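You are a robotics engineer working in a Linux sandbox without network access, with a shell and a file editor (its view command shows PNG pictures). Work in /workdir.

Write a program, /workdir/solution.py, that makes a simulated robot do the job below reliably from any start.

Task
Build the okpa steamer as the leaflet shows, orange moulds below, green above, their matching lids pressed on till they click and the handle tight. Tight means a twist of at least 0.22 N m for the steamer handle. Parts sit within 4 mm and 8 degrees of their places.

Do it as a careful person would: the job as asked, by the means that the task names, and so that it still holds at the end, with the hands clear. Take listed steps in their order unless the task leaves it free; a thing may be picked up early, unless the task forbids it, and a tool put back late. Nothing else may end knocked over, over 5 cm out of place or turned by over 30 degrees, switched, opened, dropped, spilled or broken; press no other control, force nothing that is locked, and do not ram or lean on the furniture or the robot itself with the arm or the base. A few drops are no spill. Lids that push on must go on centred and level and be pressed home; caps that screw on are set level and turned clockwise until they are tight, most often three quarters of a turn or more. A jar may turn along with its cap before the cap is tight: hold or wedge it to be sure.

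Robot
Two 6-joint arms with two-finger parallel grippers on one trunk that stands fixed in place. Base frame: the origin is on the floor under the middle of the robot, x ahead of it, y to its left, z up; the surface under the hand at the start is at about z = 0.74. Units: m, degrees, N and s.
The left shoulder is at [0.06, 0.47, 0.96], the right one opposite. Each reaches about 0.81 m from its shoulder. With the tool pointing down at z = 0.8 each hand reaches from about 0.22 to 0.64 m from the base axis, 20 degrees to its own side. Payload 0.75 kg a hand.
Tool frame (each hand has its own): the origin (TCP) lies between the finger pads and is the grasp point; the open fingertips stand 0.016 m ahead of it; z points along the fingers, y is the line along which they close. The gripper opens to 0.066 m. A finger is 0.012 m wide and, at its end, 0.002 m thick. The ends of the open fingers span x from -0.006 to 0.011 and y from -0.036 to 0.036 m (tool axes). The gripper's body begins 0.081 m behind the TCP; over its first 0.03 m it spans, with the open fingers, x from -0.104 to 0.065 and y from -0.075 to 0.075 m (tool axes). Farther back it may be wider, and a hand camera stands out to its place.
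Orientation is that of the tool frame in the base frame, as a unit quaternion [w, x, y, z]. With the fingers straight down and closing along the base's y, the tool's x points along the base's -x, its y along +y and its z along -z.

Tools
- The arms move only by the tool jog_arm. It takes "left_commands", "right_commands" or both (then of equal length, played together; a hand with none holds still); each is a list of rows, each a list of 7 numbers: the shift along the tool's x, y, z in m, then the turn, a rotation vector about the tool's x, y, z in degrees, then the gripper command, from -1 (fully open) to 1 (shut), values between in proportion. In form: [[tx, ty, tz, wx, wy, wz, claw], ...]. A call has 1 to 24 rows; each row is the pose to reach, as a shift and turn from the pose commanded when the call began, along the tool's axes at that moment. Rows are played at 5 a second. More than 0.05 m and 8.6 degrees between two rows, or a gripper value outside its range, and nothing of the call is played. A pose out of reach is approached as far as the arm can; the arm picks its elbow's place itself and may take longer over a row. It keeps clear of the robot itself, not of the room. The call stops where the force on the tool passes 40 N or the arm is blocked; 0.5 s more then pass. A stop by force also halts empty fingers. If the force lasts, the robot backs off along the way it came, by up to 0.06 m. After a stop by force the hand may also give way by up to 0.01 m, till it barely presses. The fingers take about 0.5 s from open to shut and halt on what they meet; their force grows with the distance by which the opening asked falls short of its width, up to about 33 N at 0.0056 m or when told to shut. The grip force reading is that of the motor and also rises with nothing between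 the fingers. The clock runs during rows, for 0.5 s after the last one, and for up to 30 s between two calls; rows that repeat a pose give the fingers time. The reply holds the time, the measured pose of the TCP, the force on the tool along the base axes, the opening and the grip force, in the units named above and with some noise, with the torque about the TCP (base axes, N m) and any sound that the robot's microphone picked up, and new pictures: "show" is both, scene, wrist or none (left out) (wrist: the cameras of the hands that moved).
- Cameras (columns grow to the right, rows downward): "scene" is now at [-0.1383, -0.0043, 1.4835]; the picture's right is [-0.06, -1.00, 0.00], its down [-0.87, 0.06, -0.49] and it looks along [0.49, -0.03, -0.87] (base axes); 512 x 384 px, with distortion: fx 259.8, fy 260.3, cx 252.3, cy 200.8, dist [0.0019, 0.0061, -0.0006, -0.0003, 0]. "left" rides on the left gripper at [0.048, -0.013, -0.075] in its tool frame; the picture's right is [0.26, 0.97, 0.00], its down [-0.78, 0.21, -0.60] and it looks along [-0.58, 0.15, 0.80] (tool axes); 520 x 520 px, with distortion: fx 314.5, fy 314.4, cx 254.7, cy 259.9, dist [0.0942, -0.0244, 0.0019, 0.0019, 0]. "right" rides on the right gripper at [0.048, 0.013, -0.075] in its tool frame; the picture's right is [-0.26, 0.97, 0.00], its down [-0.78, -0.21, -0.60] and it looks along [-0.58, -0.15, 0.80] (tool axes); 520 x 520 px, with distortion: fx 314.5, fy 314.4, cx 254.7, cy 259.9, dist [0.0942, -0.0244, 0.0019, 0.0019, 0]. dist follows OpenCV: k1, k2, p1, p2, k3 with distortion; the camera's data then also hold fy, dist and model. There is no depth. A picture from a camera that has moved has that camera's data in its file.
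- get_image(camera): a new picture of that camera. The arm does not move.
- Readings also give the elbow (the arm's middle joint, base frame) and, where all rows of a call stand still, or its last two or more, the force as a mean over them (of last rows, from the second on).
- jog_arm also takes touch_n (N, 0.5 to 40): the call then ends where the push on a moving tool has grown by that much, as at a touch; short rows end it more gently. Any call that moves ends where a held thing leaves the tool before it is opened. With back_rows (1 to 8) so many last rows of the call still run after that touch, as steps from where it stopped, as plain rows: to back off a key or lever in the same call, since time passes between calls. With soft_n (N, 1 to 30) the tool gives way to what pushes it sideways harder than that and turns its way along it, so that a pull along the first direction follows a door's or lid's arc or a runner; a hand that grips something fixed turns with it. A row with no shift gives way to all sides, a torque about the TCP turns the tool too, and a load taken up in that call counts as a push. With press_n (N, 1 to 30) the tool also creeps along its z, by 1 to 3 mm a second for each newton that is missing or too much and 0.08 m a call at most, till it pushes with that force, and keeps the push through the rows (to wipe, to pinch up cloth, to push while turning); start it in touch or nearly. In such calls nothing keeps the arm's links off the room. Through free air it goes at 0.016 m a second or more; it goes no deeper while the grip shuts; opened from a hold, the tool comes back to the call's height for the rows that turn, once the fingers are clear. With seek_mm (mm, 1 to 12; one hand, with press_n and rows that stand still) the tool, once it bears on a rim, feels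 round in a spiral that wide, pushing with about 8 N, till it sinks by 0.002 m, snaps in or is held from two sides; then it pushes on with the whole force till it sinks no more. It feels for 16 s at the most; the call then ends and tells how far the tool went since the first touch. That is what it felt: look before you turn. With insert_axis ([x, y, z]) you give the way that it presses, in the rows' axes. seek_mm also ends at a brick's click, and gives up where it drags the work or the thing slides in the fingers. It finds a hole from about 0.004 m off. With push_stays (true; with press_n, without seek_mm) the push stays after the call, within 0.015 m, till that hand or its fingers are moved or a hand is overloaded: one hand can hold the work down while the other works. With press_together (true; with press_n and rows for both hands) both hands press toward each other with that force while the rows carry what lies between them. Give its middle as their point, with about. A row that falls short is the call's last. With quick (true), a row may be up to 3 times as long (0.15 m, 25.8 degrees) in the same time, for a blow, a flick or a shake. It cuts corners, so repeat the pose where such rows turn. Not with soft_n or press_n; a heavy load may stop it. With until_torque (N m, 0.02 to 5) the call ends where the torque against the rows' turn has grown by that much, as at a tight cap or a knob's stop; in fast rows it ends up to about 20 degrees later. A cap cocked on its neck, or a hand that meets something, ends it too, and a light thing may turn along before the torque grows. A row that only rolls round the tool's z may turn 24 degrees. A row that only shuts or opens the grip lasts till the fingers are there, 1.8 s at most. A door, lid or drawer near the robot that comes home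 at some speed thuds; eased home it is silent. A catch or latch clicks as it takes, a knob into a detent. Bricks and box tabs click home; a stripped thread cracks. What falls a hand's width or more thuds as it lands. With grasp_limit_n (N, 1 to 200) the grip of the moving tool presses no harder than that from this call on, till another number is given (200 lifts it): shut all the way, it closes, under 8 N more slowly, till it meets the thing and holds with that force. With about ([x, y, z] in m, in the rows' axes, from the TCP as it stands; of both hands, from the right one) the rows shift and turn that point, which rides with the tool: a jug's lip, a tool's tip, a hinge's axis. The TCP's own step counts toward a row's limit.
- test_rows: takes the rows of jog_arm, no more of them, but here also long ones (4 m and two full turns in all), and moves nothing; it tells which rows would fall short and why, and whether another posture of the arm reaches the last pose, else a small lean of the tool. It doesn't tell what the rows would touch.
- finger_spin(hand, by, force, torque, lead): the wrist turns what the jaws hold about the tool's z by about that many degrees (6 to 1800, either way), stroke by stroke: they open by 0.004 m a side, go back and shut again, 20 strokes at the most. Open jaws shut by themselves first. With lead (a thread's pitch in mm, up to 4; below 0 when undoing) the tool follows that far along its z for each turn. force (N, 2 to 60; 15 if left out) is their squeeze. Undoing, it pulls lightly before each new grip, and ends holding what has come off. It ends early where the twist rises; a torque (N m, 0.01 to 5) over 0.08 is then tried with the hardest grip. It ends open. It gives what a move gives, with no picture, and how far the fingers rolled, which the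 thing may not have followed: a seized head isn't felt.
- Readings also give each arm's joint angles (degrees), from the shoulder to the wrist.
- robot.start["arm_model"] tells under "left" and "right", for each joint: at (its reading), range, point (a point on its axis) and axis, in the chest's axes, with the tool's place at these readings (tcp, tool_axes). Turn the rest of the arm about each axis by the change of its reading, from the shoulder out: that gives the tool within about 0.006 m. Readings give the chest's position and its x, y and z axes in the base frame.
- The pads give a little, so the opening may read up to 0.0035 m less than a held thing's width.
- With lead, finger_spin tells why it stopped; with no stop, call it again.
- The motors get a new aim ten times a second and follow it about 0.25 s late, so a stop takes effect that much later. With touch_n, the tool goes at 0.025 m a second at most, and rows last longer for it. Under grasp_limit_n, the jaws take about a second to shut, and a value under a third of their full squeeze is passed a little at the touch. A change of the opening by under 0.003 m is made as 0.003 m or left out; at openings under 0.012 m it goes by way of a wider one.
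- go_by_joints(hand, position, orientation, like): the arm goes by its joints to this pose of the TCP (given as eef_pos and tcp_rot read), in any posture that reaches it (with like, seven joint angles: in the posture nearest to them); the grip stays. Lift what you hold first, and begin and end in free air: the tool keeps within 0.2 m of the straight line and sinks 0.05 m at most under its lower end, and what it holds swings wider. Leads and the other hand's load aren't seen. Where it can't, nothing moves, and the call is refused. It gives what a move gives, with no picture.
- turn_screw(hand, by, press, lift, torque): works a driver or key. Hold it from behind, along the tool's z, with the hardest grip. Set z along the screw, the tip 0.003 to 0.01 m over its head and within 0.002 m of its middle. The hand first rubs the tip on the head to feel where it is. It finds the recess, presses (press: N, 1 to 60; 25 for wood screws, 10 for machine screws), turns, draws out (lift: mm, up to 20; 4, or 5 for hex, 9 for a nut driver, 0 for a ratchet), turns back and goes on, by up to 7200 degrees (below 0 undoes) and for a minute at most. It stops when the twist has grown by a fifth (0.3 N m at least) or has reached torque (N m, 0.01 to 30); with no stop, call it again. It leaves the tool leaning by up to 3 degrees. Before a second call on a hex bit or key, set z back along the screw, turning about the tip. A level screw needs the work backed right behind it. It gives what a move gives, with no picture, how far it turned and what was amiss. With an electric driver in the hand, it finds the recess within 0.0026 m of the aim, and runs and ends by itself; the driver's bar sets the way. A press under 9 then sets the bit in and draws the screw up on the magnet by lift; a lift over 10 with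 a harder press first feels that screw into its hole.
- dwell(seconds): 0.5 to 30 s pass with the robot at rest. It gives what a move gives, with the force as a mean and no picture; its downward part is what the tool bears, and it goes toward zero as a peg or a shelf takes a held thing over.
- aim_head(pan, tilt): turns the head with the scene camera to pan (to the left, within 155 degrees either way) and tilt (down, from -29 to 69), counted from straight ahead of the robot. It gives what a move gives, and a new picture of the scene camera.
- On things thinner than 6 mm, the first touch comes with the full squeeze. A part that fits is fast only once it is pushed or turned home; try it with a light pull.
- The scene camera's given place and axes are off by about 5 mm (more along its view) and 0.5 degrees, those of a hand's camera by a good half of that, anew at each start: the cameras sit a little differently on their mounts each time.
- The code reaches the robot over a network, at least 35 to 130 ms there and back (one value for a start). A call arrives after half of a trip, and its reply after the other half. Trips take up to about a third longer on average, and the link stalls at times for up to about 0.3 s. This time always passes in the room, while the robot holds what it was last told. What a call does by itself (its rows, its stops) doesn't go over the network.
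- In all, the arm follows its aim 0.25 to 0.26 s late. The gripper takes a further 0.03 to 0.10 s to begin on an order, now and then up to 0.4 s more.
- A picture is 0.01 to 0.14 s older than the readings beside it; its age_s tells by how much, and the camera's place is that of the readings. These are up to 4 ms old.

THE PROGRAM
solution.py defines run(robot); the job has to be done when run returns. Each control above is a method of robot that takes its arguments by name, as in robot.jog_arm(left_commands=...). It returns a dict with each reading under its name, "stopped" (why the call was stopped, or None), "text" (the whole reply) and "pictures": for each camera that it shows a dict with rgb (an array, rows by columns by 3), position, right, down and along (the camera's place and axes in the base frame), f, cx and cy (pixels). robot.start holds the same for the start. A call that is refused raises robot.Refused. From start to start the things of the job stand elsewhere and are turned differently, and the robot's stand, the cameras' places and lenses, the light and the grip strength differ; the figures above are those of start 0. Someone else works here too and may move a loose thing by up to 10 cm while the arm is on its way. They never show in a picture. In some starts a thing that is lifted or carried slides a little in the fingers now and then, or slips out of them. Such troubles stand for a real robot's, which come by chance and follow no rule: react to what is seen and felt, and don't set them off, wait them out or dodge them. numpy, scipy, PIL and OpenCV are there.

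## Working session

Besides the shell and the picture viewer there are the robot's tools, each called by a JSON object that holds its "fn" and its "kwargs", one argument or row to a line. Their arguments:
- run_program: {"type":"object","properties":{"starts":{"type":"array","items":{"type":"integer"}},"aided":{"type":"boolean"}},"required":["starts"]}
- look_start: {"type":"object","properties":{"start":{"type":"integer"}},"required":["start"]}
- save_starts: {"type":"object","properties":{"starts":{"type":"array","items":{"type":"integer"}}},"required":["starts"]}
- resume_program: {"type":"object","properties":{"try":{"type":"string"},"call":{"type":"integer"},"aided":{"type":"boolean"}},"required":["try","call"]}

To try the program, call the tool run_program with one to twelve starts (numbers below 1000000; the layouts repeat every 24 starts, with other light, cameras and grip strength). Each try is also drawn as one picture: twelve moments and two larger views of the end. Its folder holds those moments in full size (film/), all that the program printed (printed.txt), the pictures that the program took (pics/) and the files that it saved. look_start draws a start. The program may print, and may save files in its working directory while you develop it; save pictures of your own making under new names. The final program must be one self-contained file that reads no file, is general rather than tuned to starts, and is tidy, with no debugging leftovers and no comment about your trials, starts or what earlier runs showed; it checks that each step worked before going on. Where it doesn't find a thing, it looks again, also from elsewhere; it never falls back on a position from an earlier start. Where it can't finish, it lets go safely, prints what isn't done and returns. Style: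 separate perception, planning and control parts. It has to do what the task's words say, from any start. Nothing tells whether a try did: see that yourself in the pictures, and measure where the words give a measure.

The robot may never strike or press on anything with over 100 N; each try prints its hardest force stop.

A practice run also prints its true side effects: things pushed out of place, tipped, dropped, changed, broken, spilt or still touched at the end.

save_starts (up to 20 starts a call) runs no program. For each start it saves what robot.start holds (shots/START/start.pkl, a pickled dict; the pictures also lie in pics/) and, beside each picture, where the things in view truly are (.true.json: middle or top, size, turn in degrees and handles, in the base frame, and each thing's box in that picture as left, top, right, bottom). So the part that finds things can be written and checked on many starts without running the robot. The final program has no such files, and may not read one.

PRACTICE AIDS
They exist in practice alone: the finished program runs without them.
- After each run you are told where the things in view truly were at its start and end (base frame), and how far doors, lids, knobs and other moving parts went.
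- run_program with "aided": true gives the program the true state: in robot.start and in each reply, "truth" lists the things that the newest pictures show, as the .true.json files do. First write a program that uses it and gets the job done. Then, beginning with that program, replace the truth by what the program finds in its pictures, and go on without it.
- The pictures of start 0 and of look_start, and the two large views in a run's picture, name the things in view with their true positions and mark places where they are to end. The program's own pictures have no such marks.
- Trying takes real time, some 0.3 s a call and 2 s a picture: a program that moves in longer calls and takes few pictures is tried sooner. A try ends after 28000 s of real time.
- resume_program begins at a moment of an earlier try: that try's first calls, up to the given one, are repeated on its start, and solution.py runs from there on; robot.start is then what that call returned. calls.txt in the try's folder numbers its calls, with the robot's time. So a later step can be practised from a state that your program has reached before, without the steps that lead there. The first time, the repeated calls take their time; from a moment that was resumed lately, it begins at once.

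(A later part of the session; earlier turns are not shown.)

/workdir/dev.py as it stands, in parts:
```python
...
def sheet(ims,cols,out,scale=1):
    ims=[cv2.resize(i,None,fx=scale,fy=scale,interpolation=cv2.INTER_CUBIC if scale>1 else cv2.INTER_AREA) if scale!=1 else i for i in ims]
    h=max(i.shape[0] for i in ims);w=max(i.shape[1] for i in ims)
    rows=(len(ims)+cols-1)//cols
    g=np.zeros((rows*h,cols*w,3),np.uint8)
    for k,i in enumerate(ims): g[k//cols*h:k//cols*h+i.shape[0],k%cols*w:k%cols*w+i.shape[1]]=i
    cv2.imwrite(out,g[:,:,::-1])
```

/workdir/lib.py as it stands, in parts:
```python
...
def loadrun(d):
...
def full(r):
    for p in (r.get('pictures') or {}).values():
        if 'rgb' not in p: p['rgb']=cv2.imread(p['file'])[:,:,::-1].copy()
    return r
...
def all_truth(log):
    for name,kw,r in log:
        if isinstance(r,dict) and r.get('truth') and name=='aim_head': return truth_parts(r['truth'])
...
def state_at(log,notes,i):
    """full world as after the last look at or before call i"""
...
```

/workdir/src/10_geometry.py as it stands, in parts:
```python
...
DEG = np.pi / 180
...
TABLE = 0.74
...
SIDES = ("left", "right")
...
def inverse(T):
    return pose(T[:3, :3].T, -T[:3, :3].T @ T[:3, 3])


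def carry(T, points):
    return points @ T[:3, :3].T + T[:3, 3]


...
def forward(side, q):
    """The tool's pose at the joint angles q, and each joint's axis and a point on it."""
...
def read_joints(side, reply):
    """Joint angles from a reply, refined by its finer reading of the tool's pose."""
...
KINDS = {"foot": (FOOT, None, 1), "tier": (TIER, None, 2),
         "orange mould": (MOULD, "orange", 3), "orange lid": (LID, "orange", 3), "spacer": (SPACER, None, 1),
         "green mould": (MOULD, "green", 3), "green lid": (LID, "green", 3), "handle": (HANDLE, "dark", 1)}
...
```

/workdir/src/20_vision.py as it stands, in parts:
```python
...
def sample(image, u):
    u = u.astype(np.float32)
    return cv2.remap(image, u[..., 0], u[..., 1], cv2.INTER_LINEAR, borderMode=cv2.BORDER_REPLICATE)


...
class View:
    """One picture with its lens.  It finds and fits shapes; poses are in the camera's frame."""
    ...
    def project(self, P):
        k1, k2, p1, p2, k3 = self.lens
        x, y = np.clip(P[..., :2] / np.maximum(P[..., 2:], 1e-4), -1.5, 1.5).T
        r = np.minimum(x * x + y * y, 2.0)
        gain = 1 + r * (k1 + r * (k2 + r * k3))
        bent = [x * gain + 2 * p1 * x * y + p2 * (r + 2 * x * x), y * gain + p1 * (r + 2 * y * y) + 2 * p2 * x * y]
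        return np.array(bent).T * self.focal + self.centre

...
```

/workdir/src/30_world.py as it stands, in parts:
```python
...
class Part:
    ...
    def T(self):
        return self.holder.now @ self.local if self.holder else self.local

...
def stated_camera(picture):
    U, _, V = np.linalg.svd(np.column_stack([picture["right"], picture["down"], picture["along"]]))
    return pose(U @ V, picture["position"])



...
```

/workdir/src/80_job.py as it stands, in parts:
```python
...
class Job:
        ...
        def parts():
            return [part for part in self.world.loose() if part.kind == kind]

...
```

```bash
cd /workdir; export OMP_NUM_THREADS=1 OPENBLAS_NUM_THREADS=1; cat lib.py | head -120; python - <<'EOF'
from lib import *
log,notes=pickle.load(open('runs/020_start187/log.pkl','rb'))
for i in range(550,560):
    n,kw,r=log[i]
    print(i,n,len(kw.get('left_commands',[])),r['left_joint angles'],r['left_eef_pos'],[l for l in r['text'].split('\n') if 'reach' in l or 'short' in l or 'allow' in l],r['stopped'])
EOF
```

```text
"""dev: load src/*.py as one namespace"""
import glob,pickle,json,time,sys
for _f in sorted(glob.glob('/workdir/src/[0-9]*.py')): exec(compile(open(_f).read(),_f,'exec'))
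from dev import sheet,loadpic
def note(*a): pass
def say(*a): pass
np.set_printoptions(precision=2,suppress=True,linewidth=220)
def draw(view,items,im=None,k=1,gamma=.7,mask=True):
    if im is None:
        im=(255*np.clip(view.rgb/255.,0,1)**gamma).astype(np.uint8)
        if mask: im[view.free==0]=im[view.free==0]*[.8,.8,1]+[0,0,0]
        if mask: im[cv2.morphologyEx(view.free,cv2.MORPH_GRADIENT,np.ones((2,2)))>0]=(0,200,255)
        im=cv2.resize(im,None,fx=k,fy=k,interpolation=cv2.INTER_CUBIC)
    for shape,T,*col in items:
        X,u,n,o,_=view.outline(shape,T,(),4/k+1)
        for v in (u+.5)*k-.5: cv2.circle(im,(int(v[0]*16),int(v[1]*16)),14,col[0] if col else (255,0,255),-1,cv2.LINE_AA,4)
    return im
KN={'steamer foot':'foot','steamer tier':'tier','spacer tube':'spacer'}
def truth_parts(T):
    out=[]
    for t in T:
        k=KN.get(t['name'],t['name'])
        if k in KINDS: out.append((k,pose(rot_z((t['yaw']+90)*DEG),np.array(t['centre'])-KINDS[k][0].middle),t['tilt']))
    return out
def given_camera(p):
    U,_,V=np.linalg.svd(np.c_[p['right'],p['down'],p['along']]);return pose(U@V,p['position'])
import os
def loadrun(d):
    d=glob.glob(f'/workdir/runs/{d}*')[0] if not os.path.isdir(d) else d
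    log,notes=pickle.load(open(d+'/log.pkl','rb'))
    files={c:sorted(glob.glob(f'{d}/pics/*_{c}.png'),key=lambda f:int(os.path.basename(f).split('_')[0])) for c in('left','right','scene')}
    for name,kw,r in log:
        if isinstance(r,dict):
            for c,p in (r.get('pictures') or {}).items():
                p['file']=files[c].pop(0) if files[c] else None
    if any(files.values()): print('loadrun: left over',{c:len(f) for c,f in files.items()})
    return log,notes
def full(r):
    for p in (r.get('pictures') or {}).values():
        if 'rgb' not in p: p['rgb']=cv2.imread(p['file'])[:,:,::-1].copy()
    return r
class Fake:
    """kinematic stand-in: old pictures, perfect joints"""
    class Refused(Exception): pass
    def __init__(s,start,scene):
        s.start=start;s.scene=scene;s.T={h:forward(h,read_joints(h,start))[0] for h in SIDES};s.n=0;s.q={h:read_joints(h,start) for h in SIDES}
    def play(s,h,T):
        c=backward(h,T);sag,band=Servo(h).slack(s.q[h]);s.q[h]=np.clip(s.q[h],c+sag-band,c+sag+band)
    def rep(s,pics={}):
        r=dict(s.start);r['pictures']=pics
        for h in SIDES:
            s.play(h,s.T[h]);q=s.q[h];T=forward(h,q)[0];x,y,z,w=Rotation.from_matrix(T[:3,:3]).as_quat()
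            r[h+'_eef_pos']=T[:3,3];r[h+'_tcp_rot']=[w,x,y,z];q=q/DEG*([-1,1,1,-1,1,-1] if h=='left' else 1);r[h+'_joint angles']=np.insert(q,2,0)
        return r
    def go_by_joints(s,hand,position,orientation,like=None):
        w,x,y,z=orientation;s.T[hand]=pose(Rotation.from_quat([x,y,z,w]).as_matrix(),position);return s.rep()
    def aim_head(s,**k): return s.rep({'scene':s.scene})
    def jog_arm(s,show='none',**k):
        for h in SIDES:
            if h+'_commands' in k:
                for r in np.array(k[h+'_commands']): s.play(h,s.T[h]@pose(rot(r[3:6]*DEG),r[:3]))
                r=np.array(k[h+'_commands'][-1]);s.T[h]=s.T[h]@pose(rot(r[3:6]*DEG),r[:3]);s.n+=len(k[h+'_commands'])
        return s.rep(s.start['pictures'] if show!='none' else {})
def all_truth(log):
    for name,kw,r in log:
        if isinstance(r,dict) and r.get('truth') and name=='aim_head': return truth_parts(r['truth'])
def commands(log):
    """per call: commanded pose of each arm (dead reckoning)"""
    C={s:None for s in SIDES};out=[]
    for n,k,r in log:
        if isinstance(r,dict):
            if n=='go_by_joints':
                w,x,y,z=k['orientation'];C[k['hand']]=pose(Rotation.from_quat([x,y,z,w]).as_matrix(),k['position'])
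            if n=='jog_arm':
                for s in SIDES:
                    if s+'_commands' in k and C[s] is not None:
                        row=np.array(k[s+'_commands'][-1]);C[s]=C[s]@pose(rot(row[3:6]*DEG),row[:3])
                        if r['stopped']: C[s]=None
        out.append(dict(C))
    return out
def world_at(log,notes,i):
    """world as noted after the look at call i, and that look's shots"""
    n=[n for n in notes if n[0]<=i and n[1]=='look'][-1];w=World()
    for p in w.parts:
        if p.index[0] in n[2]: w.put(p,n[2][p.index[0]][1],spread(.0015,2*DEG));p.confirmed=True
    for s,m in w.mountings.items(): m.offsets,m.base,m.camera,m.frame=n[3][s]
    w.P[:36,:36]*=.002
    r=full(log[i][2]);w.read(r)
    return w,[Shot(w,s,p) for s,p in r['pictures'].items() if s!='scene'],[p for p in w.parts if p.index[0] in n[4]]
def show(run,idx,out='tmp/a.png',cols=4,scale=1,every=False):
    log,notes=loadrun(run);ims=[]
    for i in idx:
        w,shots,parts=world_at(log,notes,i)
        for sh in shots:
            im=draw(sh,[],mask=True)
            for p in (w.known() if every else parts):
                T=inverse(sh.camera)@p.T
                if T[2,3]<.01: continue
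                X,u,n,o,_=sh.outline(p.shape,T,w.in_the_way(sh.camera,p),6)
                for v in u: cv2.circle(im,(int(v[0]*16),int(v[1]*16)),14,(255,0,255),-1,cv2.LINE_AA,4)
            cv2.putText(im,'%d %s'%(i,sh.mounting.side),(4,20),0,.7,(255,0,0),2);ims.append(im)
    sheet(ims,min(cols,len(ims)),out,scale)
def state_at(log,notes,i):
    """full world as after the last look at or before call i"""
    n=[n for n in notes if n[0]<=i and n[1]=='state'][-1];st=n[2];w=World();w.P=st['P'].astype(float)+np.eye(len(w.P))*1e-11
    for p,(T,s,c,b),be in zip(w.parts,st['parts'],st['bearers']): p.local,p.holder,p.confirmed,p.built,p.bearer=T,s and w.mountings[s],c,b,None if be is None else w.parts[be]
    for s,m in w.mountings.items(): m.offsets,m.base,m.camera,m.frame=st['mounts'][s]
    for p in w.built():
        if p.shape is LID: p.bearer.lid=p
    w.read(log[n[0]][2]);return w
550 jog_arm 0 [0.8, -29.3, 0.0, 126.1, 1.4, 73.4, -9.2] [0.2968, 0.462, 1.0186] ["right joints allow a turn about the tool's z of: [260.0, -80.0]"] None
551 jog_arm 0 [0.8, -29.3, 0.0, 126.1, 1.4, 73.4, -9.2] [0.2968, 0.462, 1.0187] ["right joints allow a turn about the tool's z of: [220.0, -120.0]"] None
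552 jog_arm 0 [0.8, -29.4, 0.0, 126.1, 1.4, 73.4, -9.2] [0.2968, 0.4621, 1.0187] ["right joints allow a turn about the tool's z of: [190.0, -150.0]"] None
553 jog_arm 0 [0.8, -29.4, 0.0, 126.1, 1.4, 73.4, -9.2] [0.2968, 0.4621, 1.0187] ["right joints allow a turn about the tool's z of: [180.0, -160.0]"] None
554 jog_arm 24 [38.1, 2.5, 0.0, 114.0, -23.0, 49.4, -58.0] [0.4072, 0.2728, 0.9404] ["left joints allow a turn about the tool's z of: [110.0, -230.0]"] None
555 jog_arm 19 [69.4, 29.4, 0.0, 103.3, -43.1, 30.5, -98.5] [0.2994, 0.0304, 0.8177] ["left joints allow a turn about the tool's z of: [70.0, -270.0]"] None
556 jog_arm 1 [69.4, 29.4, 0.0, 103.2, -43.1, 30.5, -98.6] [0.2995, 0.0299, 0.8179] ["left joints allow a turn about the tool's z of: [70.0, -270.0]"] None
557 jog_arm 9 [67.8, 33.2, 0.0, 100.7, -45.1, 28.5, -97.3] [0.3151, 0.0235, 0.7995] ["left hand out of reach, approached as far as the arm can: row 6 (row 6: the arm would meet the robot's body; short by 0.008 m and 0.0 degrees)", "left joints allow a turn about the tool's z of: [80.0, -10.0]"] None
558 jog_arm 2 [67.8, 33.3, 0.0, 100.7, -45.7, 28.3, -96.8] [0.316, 0.0229, 0.8002] ["left joints allow a turn about the tool's z of: [80.0, -10.0]"] None
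559 jog_arm 2 [67.8, 33.3, 0.0, 100.7, -45.7, 28.3, -96.8] [0.3161, 0.0229, 0.8002] ["left joints allow a turn about the tool's z of: [80.0, -10.0]"] None
```

```bash
cd /workdir; export OMP_NUM_THREADS=1 OPENBLAS_NUM_THREADS=1; python - <<'EOF'
from lib import *
import re
for d in sorted(glob.glob('runs/0[0-2][0-9]_start*')):
    if not os.path.exists(d+'/log.pkl'): continue
    try: L=pickle.load(open(d+'/log.pkl','rb'))
    except Exception: continue
    log=L[0] if isinstance(L,tuple) else L
    c=0
    for i,e in enumerate(log):
        r=e[-1]
        if isinstance(r,dict) and 'robot\'s body' in r.get('text','') and c<2:
            c+=1
            l=[l for l in r['text'].split('\n') if 'body' in l][0];s=l.split()[0]
            if s not in SIDES: print(d,i,l);continue
            q=read_joints(s,r);T,ax,pts=forward(s,q)
            print(d,i,s,q/DEG,'elbow',pts[2],'wrist',pts[3],'tcp',T[:3,3],'x',T[:3,0],l[-60:])
# extreme postures that were fine
W=[]
for d in sorted(glob.glob('runs/020_start*'))+sorted(glob.glob('runs/019_start*')):
    log=pickle.load(open(d+'/log.pkl','rb'))[0]
    for i,e in enumerate(log):
        r=e[-1]
        if isinstance(r,dict) and 'left_eef_pos' in r:
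            for s in SIDES:
                q=np.delete(r[s+"_joint angles"],2)
                if q[0]>60:
                    q=read_joints(s,r);T,ax,pts=forward(s,q);W.append(np.r_[pts[3]*[1,1 if s=='left' else -1,1],abs(q[0])/DEG])
W=np.array(W);W=W[np.unique(np.round(W[:,:3]/.02),axis=0,return_index=True)[1]];print(len(W));print(W[np.argsort(W[:,0])][:30])
EOF
```

```text
runs/010_start100 33 right [  9.82  -7.53 150.11  -1.03  49.37 -64.08] elbow [ 0.08 -0.47  1.27] wrist [ 0.26 -0.44  1.03] tcp [ 0.22 -0.45  0.83] x [-0.25 -0.96  0.1 ] uld meet the robot's body; short by 0.003 m and 2.0 degrees)
runs/010_start100 34 right [  -8.6   -20.82  158.45   16.44   37.3  -100.46] elbow [ 0.01 -0.46  1.26] wrist [ 0.21 -0.49  1.04] tcp [ 0.24 -0.46  0.84] x [-0.18 -0.97 -0.18] ould meet the robot's body; short by 0.01 m and 0.0 degrees)
runs/019_start172 403 left [-77.71  50.94  62.53  43.96  77.9   69.08] elbow [0.12 0.21 1.1 ] wrist [ 0.18 -0.06  0.98] tcp [ 0.31 -0.02  0.84] x [0.69 0.24 0.68] uld meet the robot's body; short by 0.012 m and 2.0 degrees)
runs/019_start172 406 left [-77.96  51.13  62.21  45.06  77.12  69.8 ] elbow [0.12 0.2  1.1 ] wrist [ 0.17 -0.06  0.98] tcp [ 0.31 -0.02  0.84] x [0.69 0.22 0.69] ould meet the robot's body; short by 0.01 m and 0.0 degrees)
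runs/020_start187 557 left [-67.81  33.17 100.8   45.03  28.54  97.25] elbow [0.14 0.27 1.18] wrist [0.22 0.07 0.97] tcp [0.32 0.02 0.8 ] x [ 0.8  -0.31  0.52] uld meet the robot's body; short by 0.008 m and 0.0 degrees)
271
[[ 0.13  0.17  1.17 77.13]
 [ 0.13 -0.08  1.06 82.45]
 [ 0.14 -0.07  1.01 81.67]
 [ 0.14  0.17  1.12 75.11]
 [ 0.14  0.17  1.12 75.02]
 [ 0.15  0.23  1.17 69.72]
 [ 0.15  0.23  1.17 69.61]
 [ 0.18 -0.06  0.98 77.71]
 [ 0.18  0.24  1.15 63.13]
 [ 0.18  0.24  1.15 62.67]
 [ 0.19  0.15  1.23 68.18]
 [ 0.19 -0.03  0.97 75.21]
 [ 0.19 -0.    1.28 74.24]
 [ 0.2   0.08  1.13 71.06]
 [ 0.2   0.14  1.13 67.13]
 [ 0.2   0.04  0.99 71.99]
 [ 0.2   0.19  1.13 63.51]
 [ 0.21  0.08  0.99 69.4 ]
 [ 0.21  0.14  1.11 65.59]
 [ 0.21  0.1   1.13 67.91]
 [ 0.21  0.06  1.12 69.46]
 [ 0.21  0.13  1.03 65.61]
 [ 0.21  0.18  1.11 61.5 ]
 [ 0.22  0.07  1.19 68.81]
 [ 0.22  0.18  1.15 61.33]
 [ 0.22  0.02  0.95 70.85]
 [ 0.22 -0.03  1.02 72.27]
 [ 0.22  0.01  0.94 70.67]
 [ 0.22  0.01  0.94 70.68]
 [ 0.22  0.01  0.97 70.59]]
```

```bash
cd /workdir; export OMP_NUM_THREADS=1 OPENBLAS_NUM_THREADS=1; python - <<'EOF'
from lib import *
for st in range(180,192):
    log,notes=pickle.load(open(f'runs/020_start{st}/log.pkl','rb'))
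    prev=None;out=[]
    for i,(n,k,r) in enumerate(log):
        if isinstance(r,dict):
            for t in r.get('truth') or []:
                if t['name']=='steamer handle':
                    c=np.r_[np.array(t['centre'])*1000,t['tilt'],t['yaw']]
                    if prev is None or np.abs(c-prev)[:3].max()>8: out.append('#%d %s'%(i,np.round(c).astype(int)));prev=c
    w=state_at(log,notes,[n[0] for n in notes if n[1]=='state'][0]);h=w.parts[-1]
    print(st,'foot',w.foot.T[:2,3],'est',h.middle,h.T[:3,2],out[:5])
EOF
```

```text
180 foot [0.45 0.06] est [ 0.43 -0.05  0.75] [-0.71  0.69  0.14] ['#459 [ 386  -85  759   93 -130]']
181 foot [0.49 0.01] est [ 0.58 -0.23  0.76] [-0.08  0.99  0.12] []
182 foot [0.52 0.03] est [ 0.41 -0.47  0.75] [-0.94 -0.3   0.14] []
183 foot [ 0.54 -0.04] est [ 0.39 -0.59  0.76] [-0.99 -0.03  0.13] []
184 foot [ 0.5  -0.03] est [ 0.49 -0.21  0.76] [-0.04 -0.98  0.2 ] []
185 foot [ 0.53 -0.15] est [ 0.61 -0.28  0.76] [ 0.5  -0.86  0.12] []
186 foot [0.56 0.08] est [0.31 0.   0.76] [0.14 0.98 0.14] []
187 foot [0.53 0.01] est [ 0.36 -0.16  0.75] [ 0.47  0.87 -0.16] ['#544 [355   1 771  81  38]', '#545 [355   0 756  81  39]']
188 foot [0.47 0.01] est [ 0.6  -0.08  0.76] [0.97 0.2  0.13] []
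189 foot [ 0.51 -0.02] est [ 0.44 -0.27  0.76] [ 0.9  -0.42  0.14] ['#525 [ 423 -255  783    0  -90]']
190 foot [0.47 0.13] est [ 0.38 -0.31  0.77] [-0.58 -0.63  0.52] []
191 foot [0.52 0.04] est [ 0.65 -0.05  0.76] [0.98 0.14 0.13] []
```

```bash
cd /workdir; export OMP_NUM_THREADS=1 OPENBLAS_NUM_THREADS=1; python - <<'EOF'
from lib import *
ims=[]
for st,calls in((189,[514,528]),(190,[])):
    log,notes=loadrun(f'020_start{st}')
    sc=[full(r)['pictures']['scene']['rgb'] for n,k,r in log if n=='aim_head'][0]
    ims.append(cv2.resize(sc[60:320,80:440],(720,520),interpolation=cv2.INTER_CUBIC))
    for c in calls:
        ims.append(cv2.copyMakeBorder(full(log[c][2])['pictures']['right']['rgb'],0,0,0,200,cv2.BORDER_CONSTANT))
    print([ (n[0],n[2],np.round(n[3][:3,3],2),np.round(n[3][:3,2],2),np.round(n[4],2),n[5]) for n in notes if n[1]=='try' and n[2]=='handle'][:8])
    print([ (n[0],round(n[6],2)) for n in notes if n[1]=='fit' and n[4]=='handle'][:30])
sheet(ims,2,'tmp/a.png',1)
EOF
```

```text
[(521, 'handle', array([ 0.41, -0.25,  0.76]), array([ 0.9 , -0.42,  0.14]), array([0, 0]), True), (543, 'handle', array([ 0.4 , -0.25,  0.76]), array([ 0.89, -0.41,  0.19]), array([0, 0]), True), (563, 'handle', array([ 0.4 , -0.25,  0.76]), array([ 0.89, -0.41,  0.19]), array([0, 0]), True), (582, 'handle', array([ 0.4 , -0.25,  0.76]), array([ 0.89, -0.41,  0.19]), array([0, 0]), True), (601, 'handle', array([ 0.4 , -0.25,  0.76]), array([ 0.89, -0.41,  0.19]), array([0, 0]), True), (622, 'handle', array([ 0.4 , -0.25,  0.76]), array([ 0.89, -0.41,  0.19]), array([0, 0]), True), (641, 'handle', array([ 0.4 , -0.25,  0.76]), array([ 0.89, -0.41,  0.19]), array([0, 0]), True)]
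[]
[]
[(31, np.float64(0.6)), (297, np.float64(0.63)), (355, np.float64(0.71)), (434, np.float64(0.64)), (492, np.float64(0.61)), (556, np.float64(0.72)), (717, np.float64(0.59)), (776, np.float64(0.64))]
```

View /workdir/tmp/a.png

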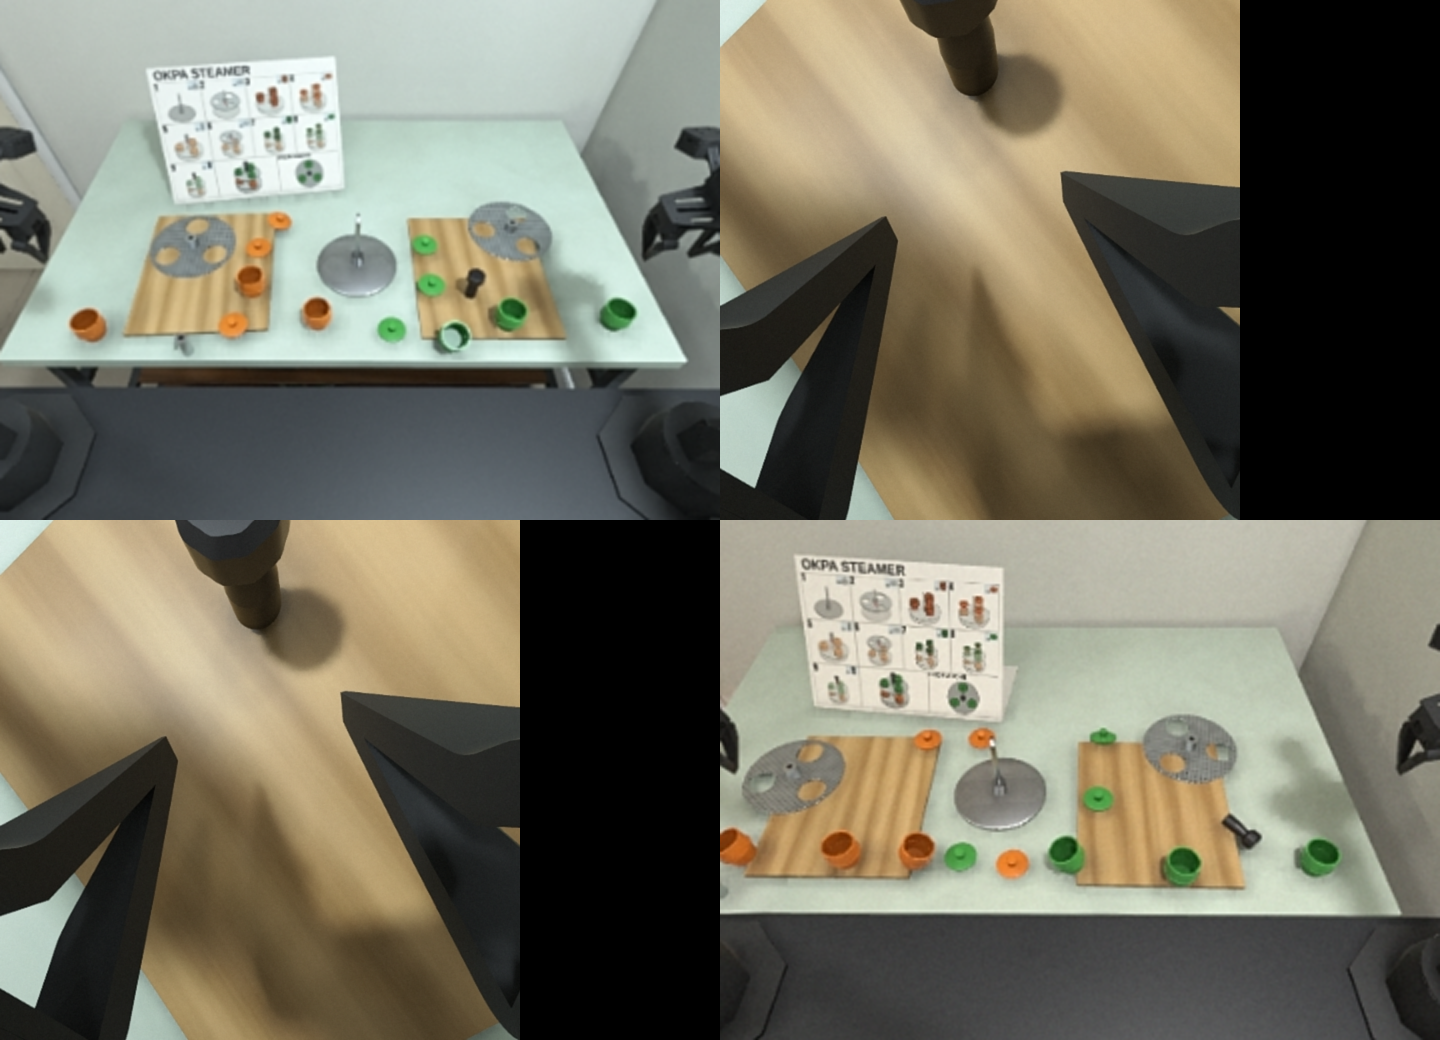

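```bash
cd /workdir; export OMP_NUM_THREADS=1 OPENBLAS_NUM_THREADS=1; python - <<'EOF'
from lib import *
for st in list(range(168,192)):
    d=glob.glob(f'runs/0[12][09]_start{st}')[0]
    log,notes=loadrun(d)
    p=[full(r)['pictures']['scene'] for n,k,r in log if n=='aim_head'][0]
    v=View(p);back=inverse(stated_camera(p));out=[]
    for y in (-.5,-.2,0,.2,.5):
        xs=np.arange(.15,.30,.001);u=v.project(carry(back,np.c_[xs,xs*0+y,xs*0+TABLE]));g=sample(v.rgb,u[None])[0].mean(axis=1)
        out.append(xs[np.argmax(g[4:]-g[:-4])+2])
    T=all_truth(log)
    print(st%24,np.round(out,3).tolist(),'min part x %.3f'%min(carry(t,KINDS[k][0].middle)[0] for k,t,_ in T),'|y| %.2f'%max(abs(t[1,3]) for k,t,_ in T),'max x %.2f'%max(t[0,3] for k,t,_ in T))
EOF
```

```text
0 [0.225, 0.225, 0.225, 0.225, 0.228] min part x 0.279 |y| 0.47 max x 0.66
1 [0.27, 0.261, 0.262, 0.276, 0.276] min part x 0.308 |y| 0.62 max x 0.69
2 [0.263, 0.262, 0.262, 0.274, 0.273] min part x 0.338 |y| 0.55 max x 0.67
3 [0.233, 0.233, 0.233, 0.233, 0.232] min part x 0.290 |y| 0.55 max x 0.61
4 [0.26, 0.257, 0.256, 0.256, 0.253] min part x 0.299 |y| 0.58 max x 0.65
5 [0.26, 0.259, 0.259, 0.255, 0.245] min part x 0.316 |y| 0.48 max x 0.67
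6 [0.226, 0.223, 0.222, 0.223, 0.223] min part x 0.283 |y| 0.50 max x 0.66
7 [0.275, 0.288, 0.288, 0.288, 0.288] min part x 0.311 |y| 0.51 max x 0.67
8 [0.279, 0.266, 0.27, 0.27, 0.283] min part x 0.316 |y| 0.57 max x 0.66
9 [0.269, 0.27, 0.27, 0.27, 0.259] min part x 0.295 |y| 0.46 max x 0.68
10 [0.238, 0.237, 0.237, 0.233, 0.233] min part x 0.277 |y| 0.51 max x 0.58
11 [0.256, 0.268, 0.268, 0.269, 0.254] min part x 0.303 |y| 0.42 max x 0.70
12 [0.22, 0.22, 0.223, 0.223, 0.223] min part x 0.258 |y| 0.51 max x 0.64
13 [0.256, 0.256, 0.256, 0.271, 0.269] min part x 0.315 |y| 0.53 max x 0.70
14 [0.263, 0.263, 0.262, 0.262, 0.258] min part x 0.294 |y| 0.46 max x 0.66
15 [0.275, 0.261, 0.258, 0.258, 0.254] min part x 0.303 |y| 0.42 max x 0.72
16 [0.225, 0.228, 0.229, 0.229, 0.23] min part x 0.283 |y| 0.53 max x 0.69
17 [0.27, 0.284, 0.284, 0.284, 0.231] min part x 0.300 |y| 0.56 max x 0.76
18 [0.27, 0.261, 0.261, 0.261, 0.279] min part x 0.302 |y| 0.66 max x 0.65
19 [0.274, 0.274, 0.274, 0.274, 0.274] min part x 0.320 |y| 0.48 max x 0.65
20 [0.232, 0.231, 0.231, 0.231, 0.231] min part x 0.277 |y| 0.54 max x 0.72
21 [0.259, 0.26, 0.261, 0.277, 0.261] min part x 0.294 |y| 0.53 max x 0.64
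22 [0.229, 0.231, 0.231, 0.231, 0.233] min part x 0.257 |y| 0.57 max x 0.61
23 [0.265, 0.265, 0.269, 0.27, 0.27] min part x 0.307 |y| 0.51 max x 0.75
```

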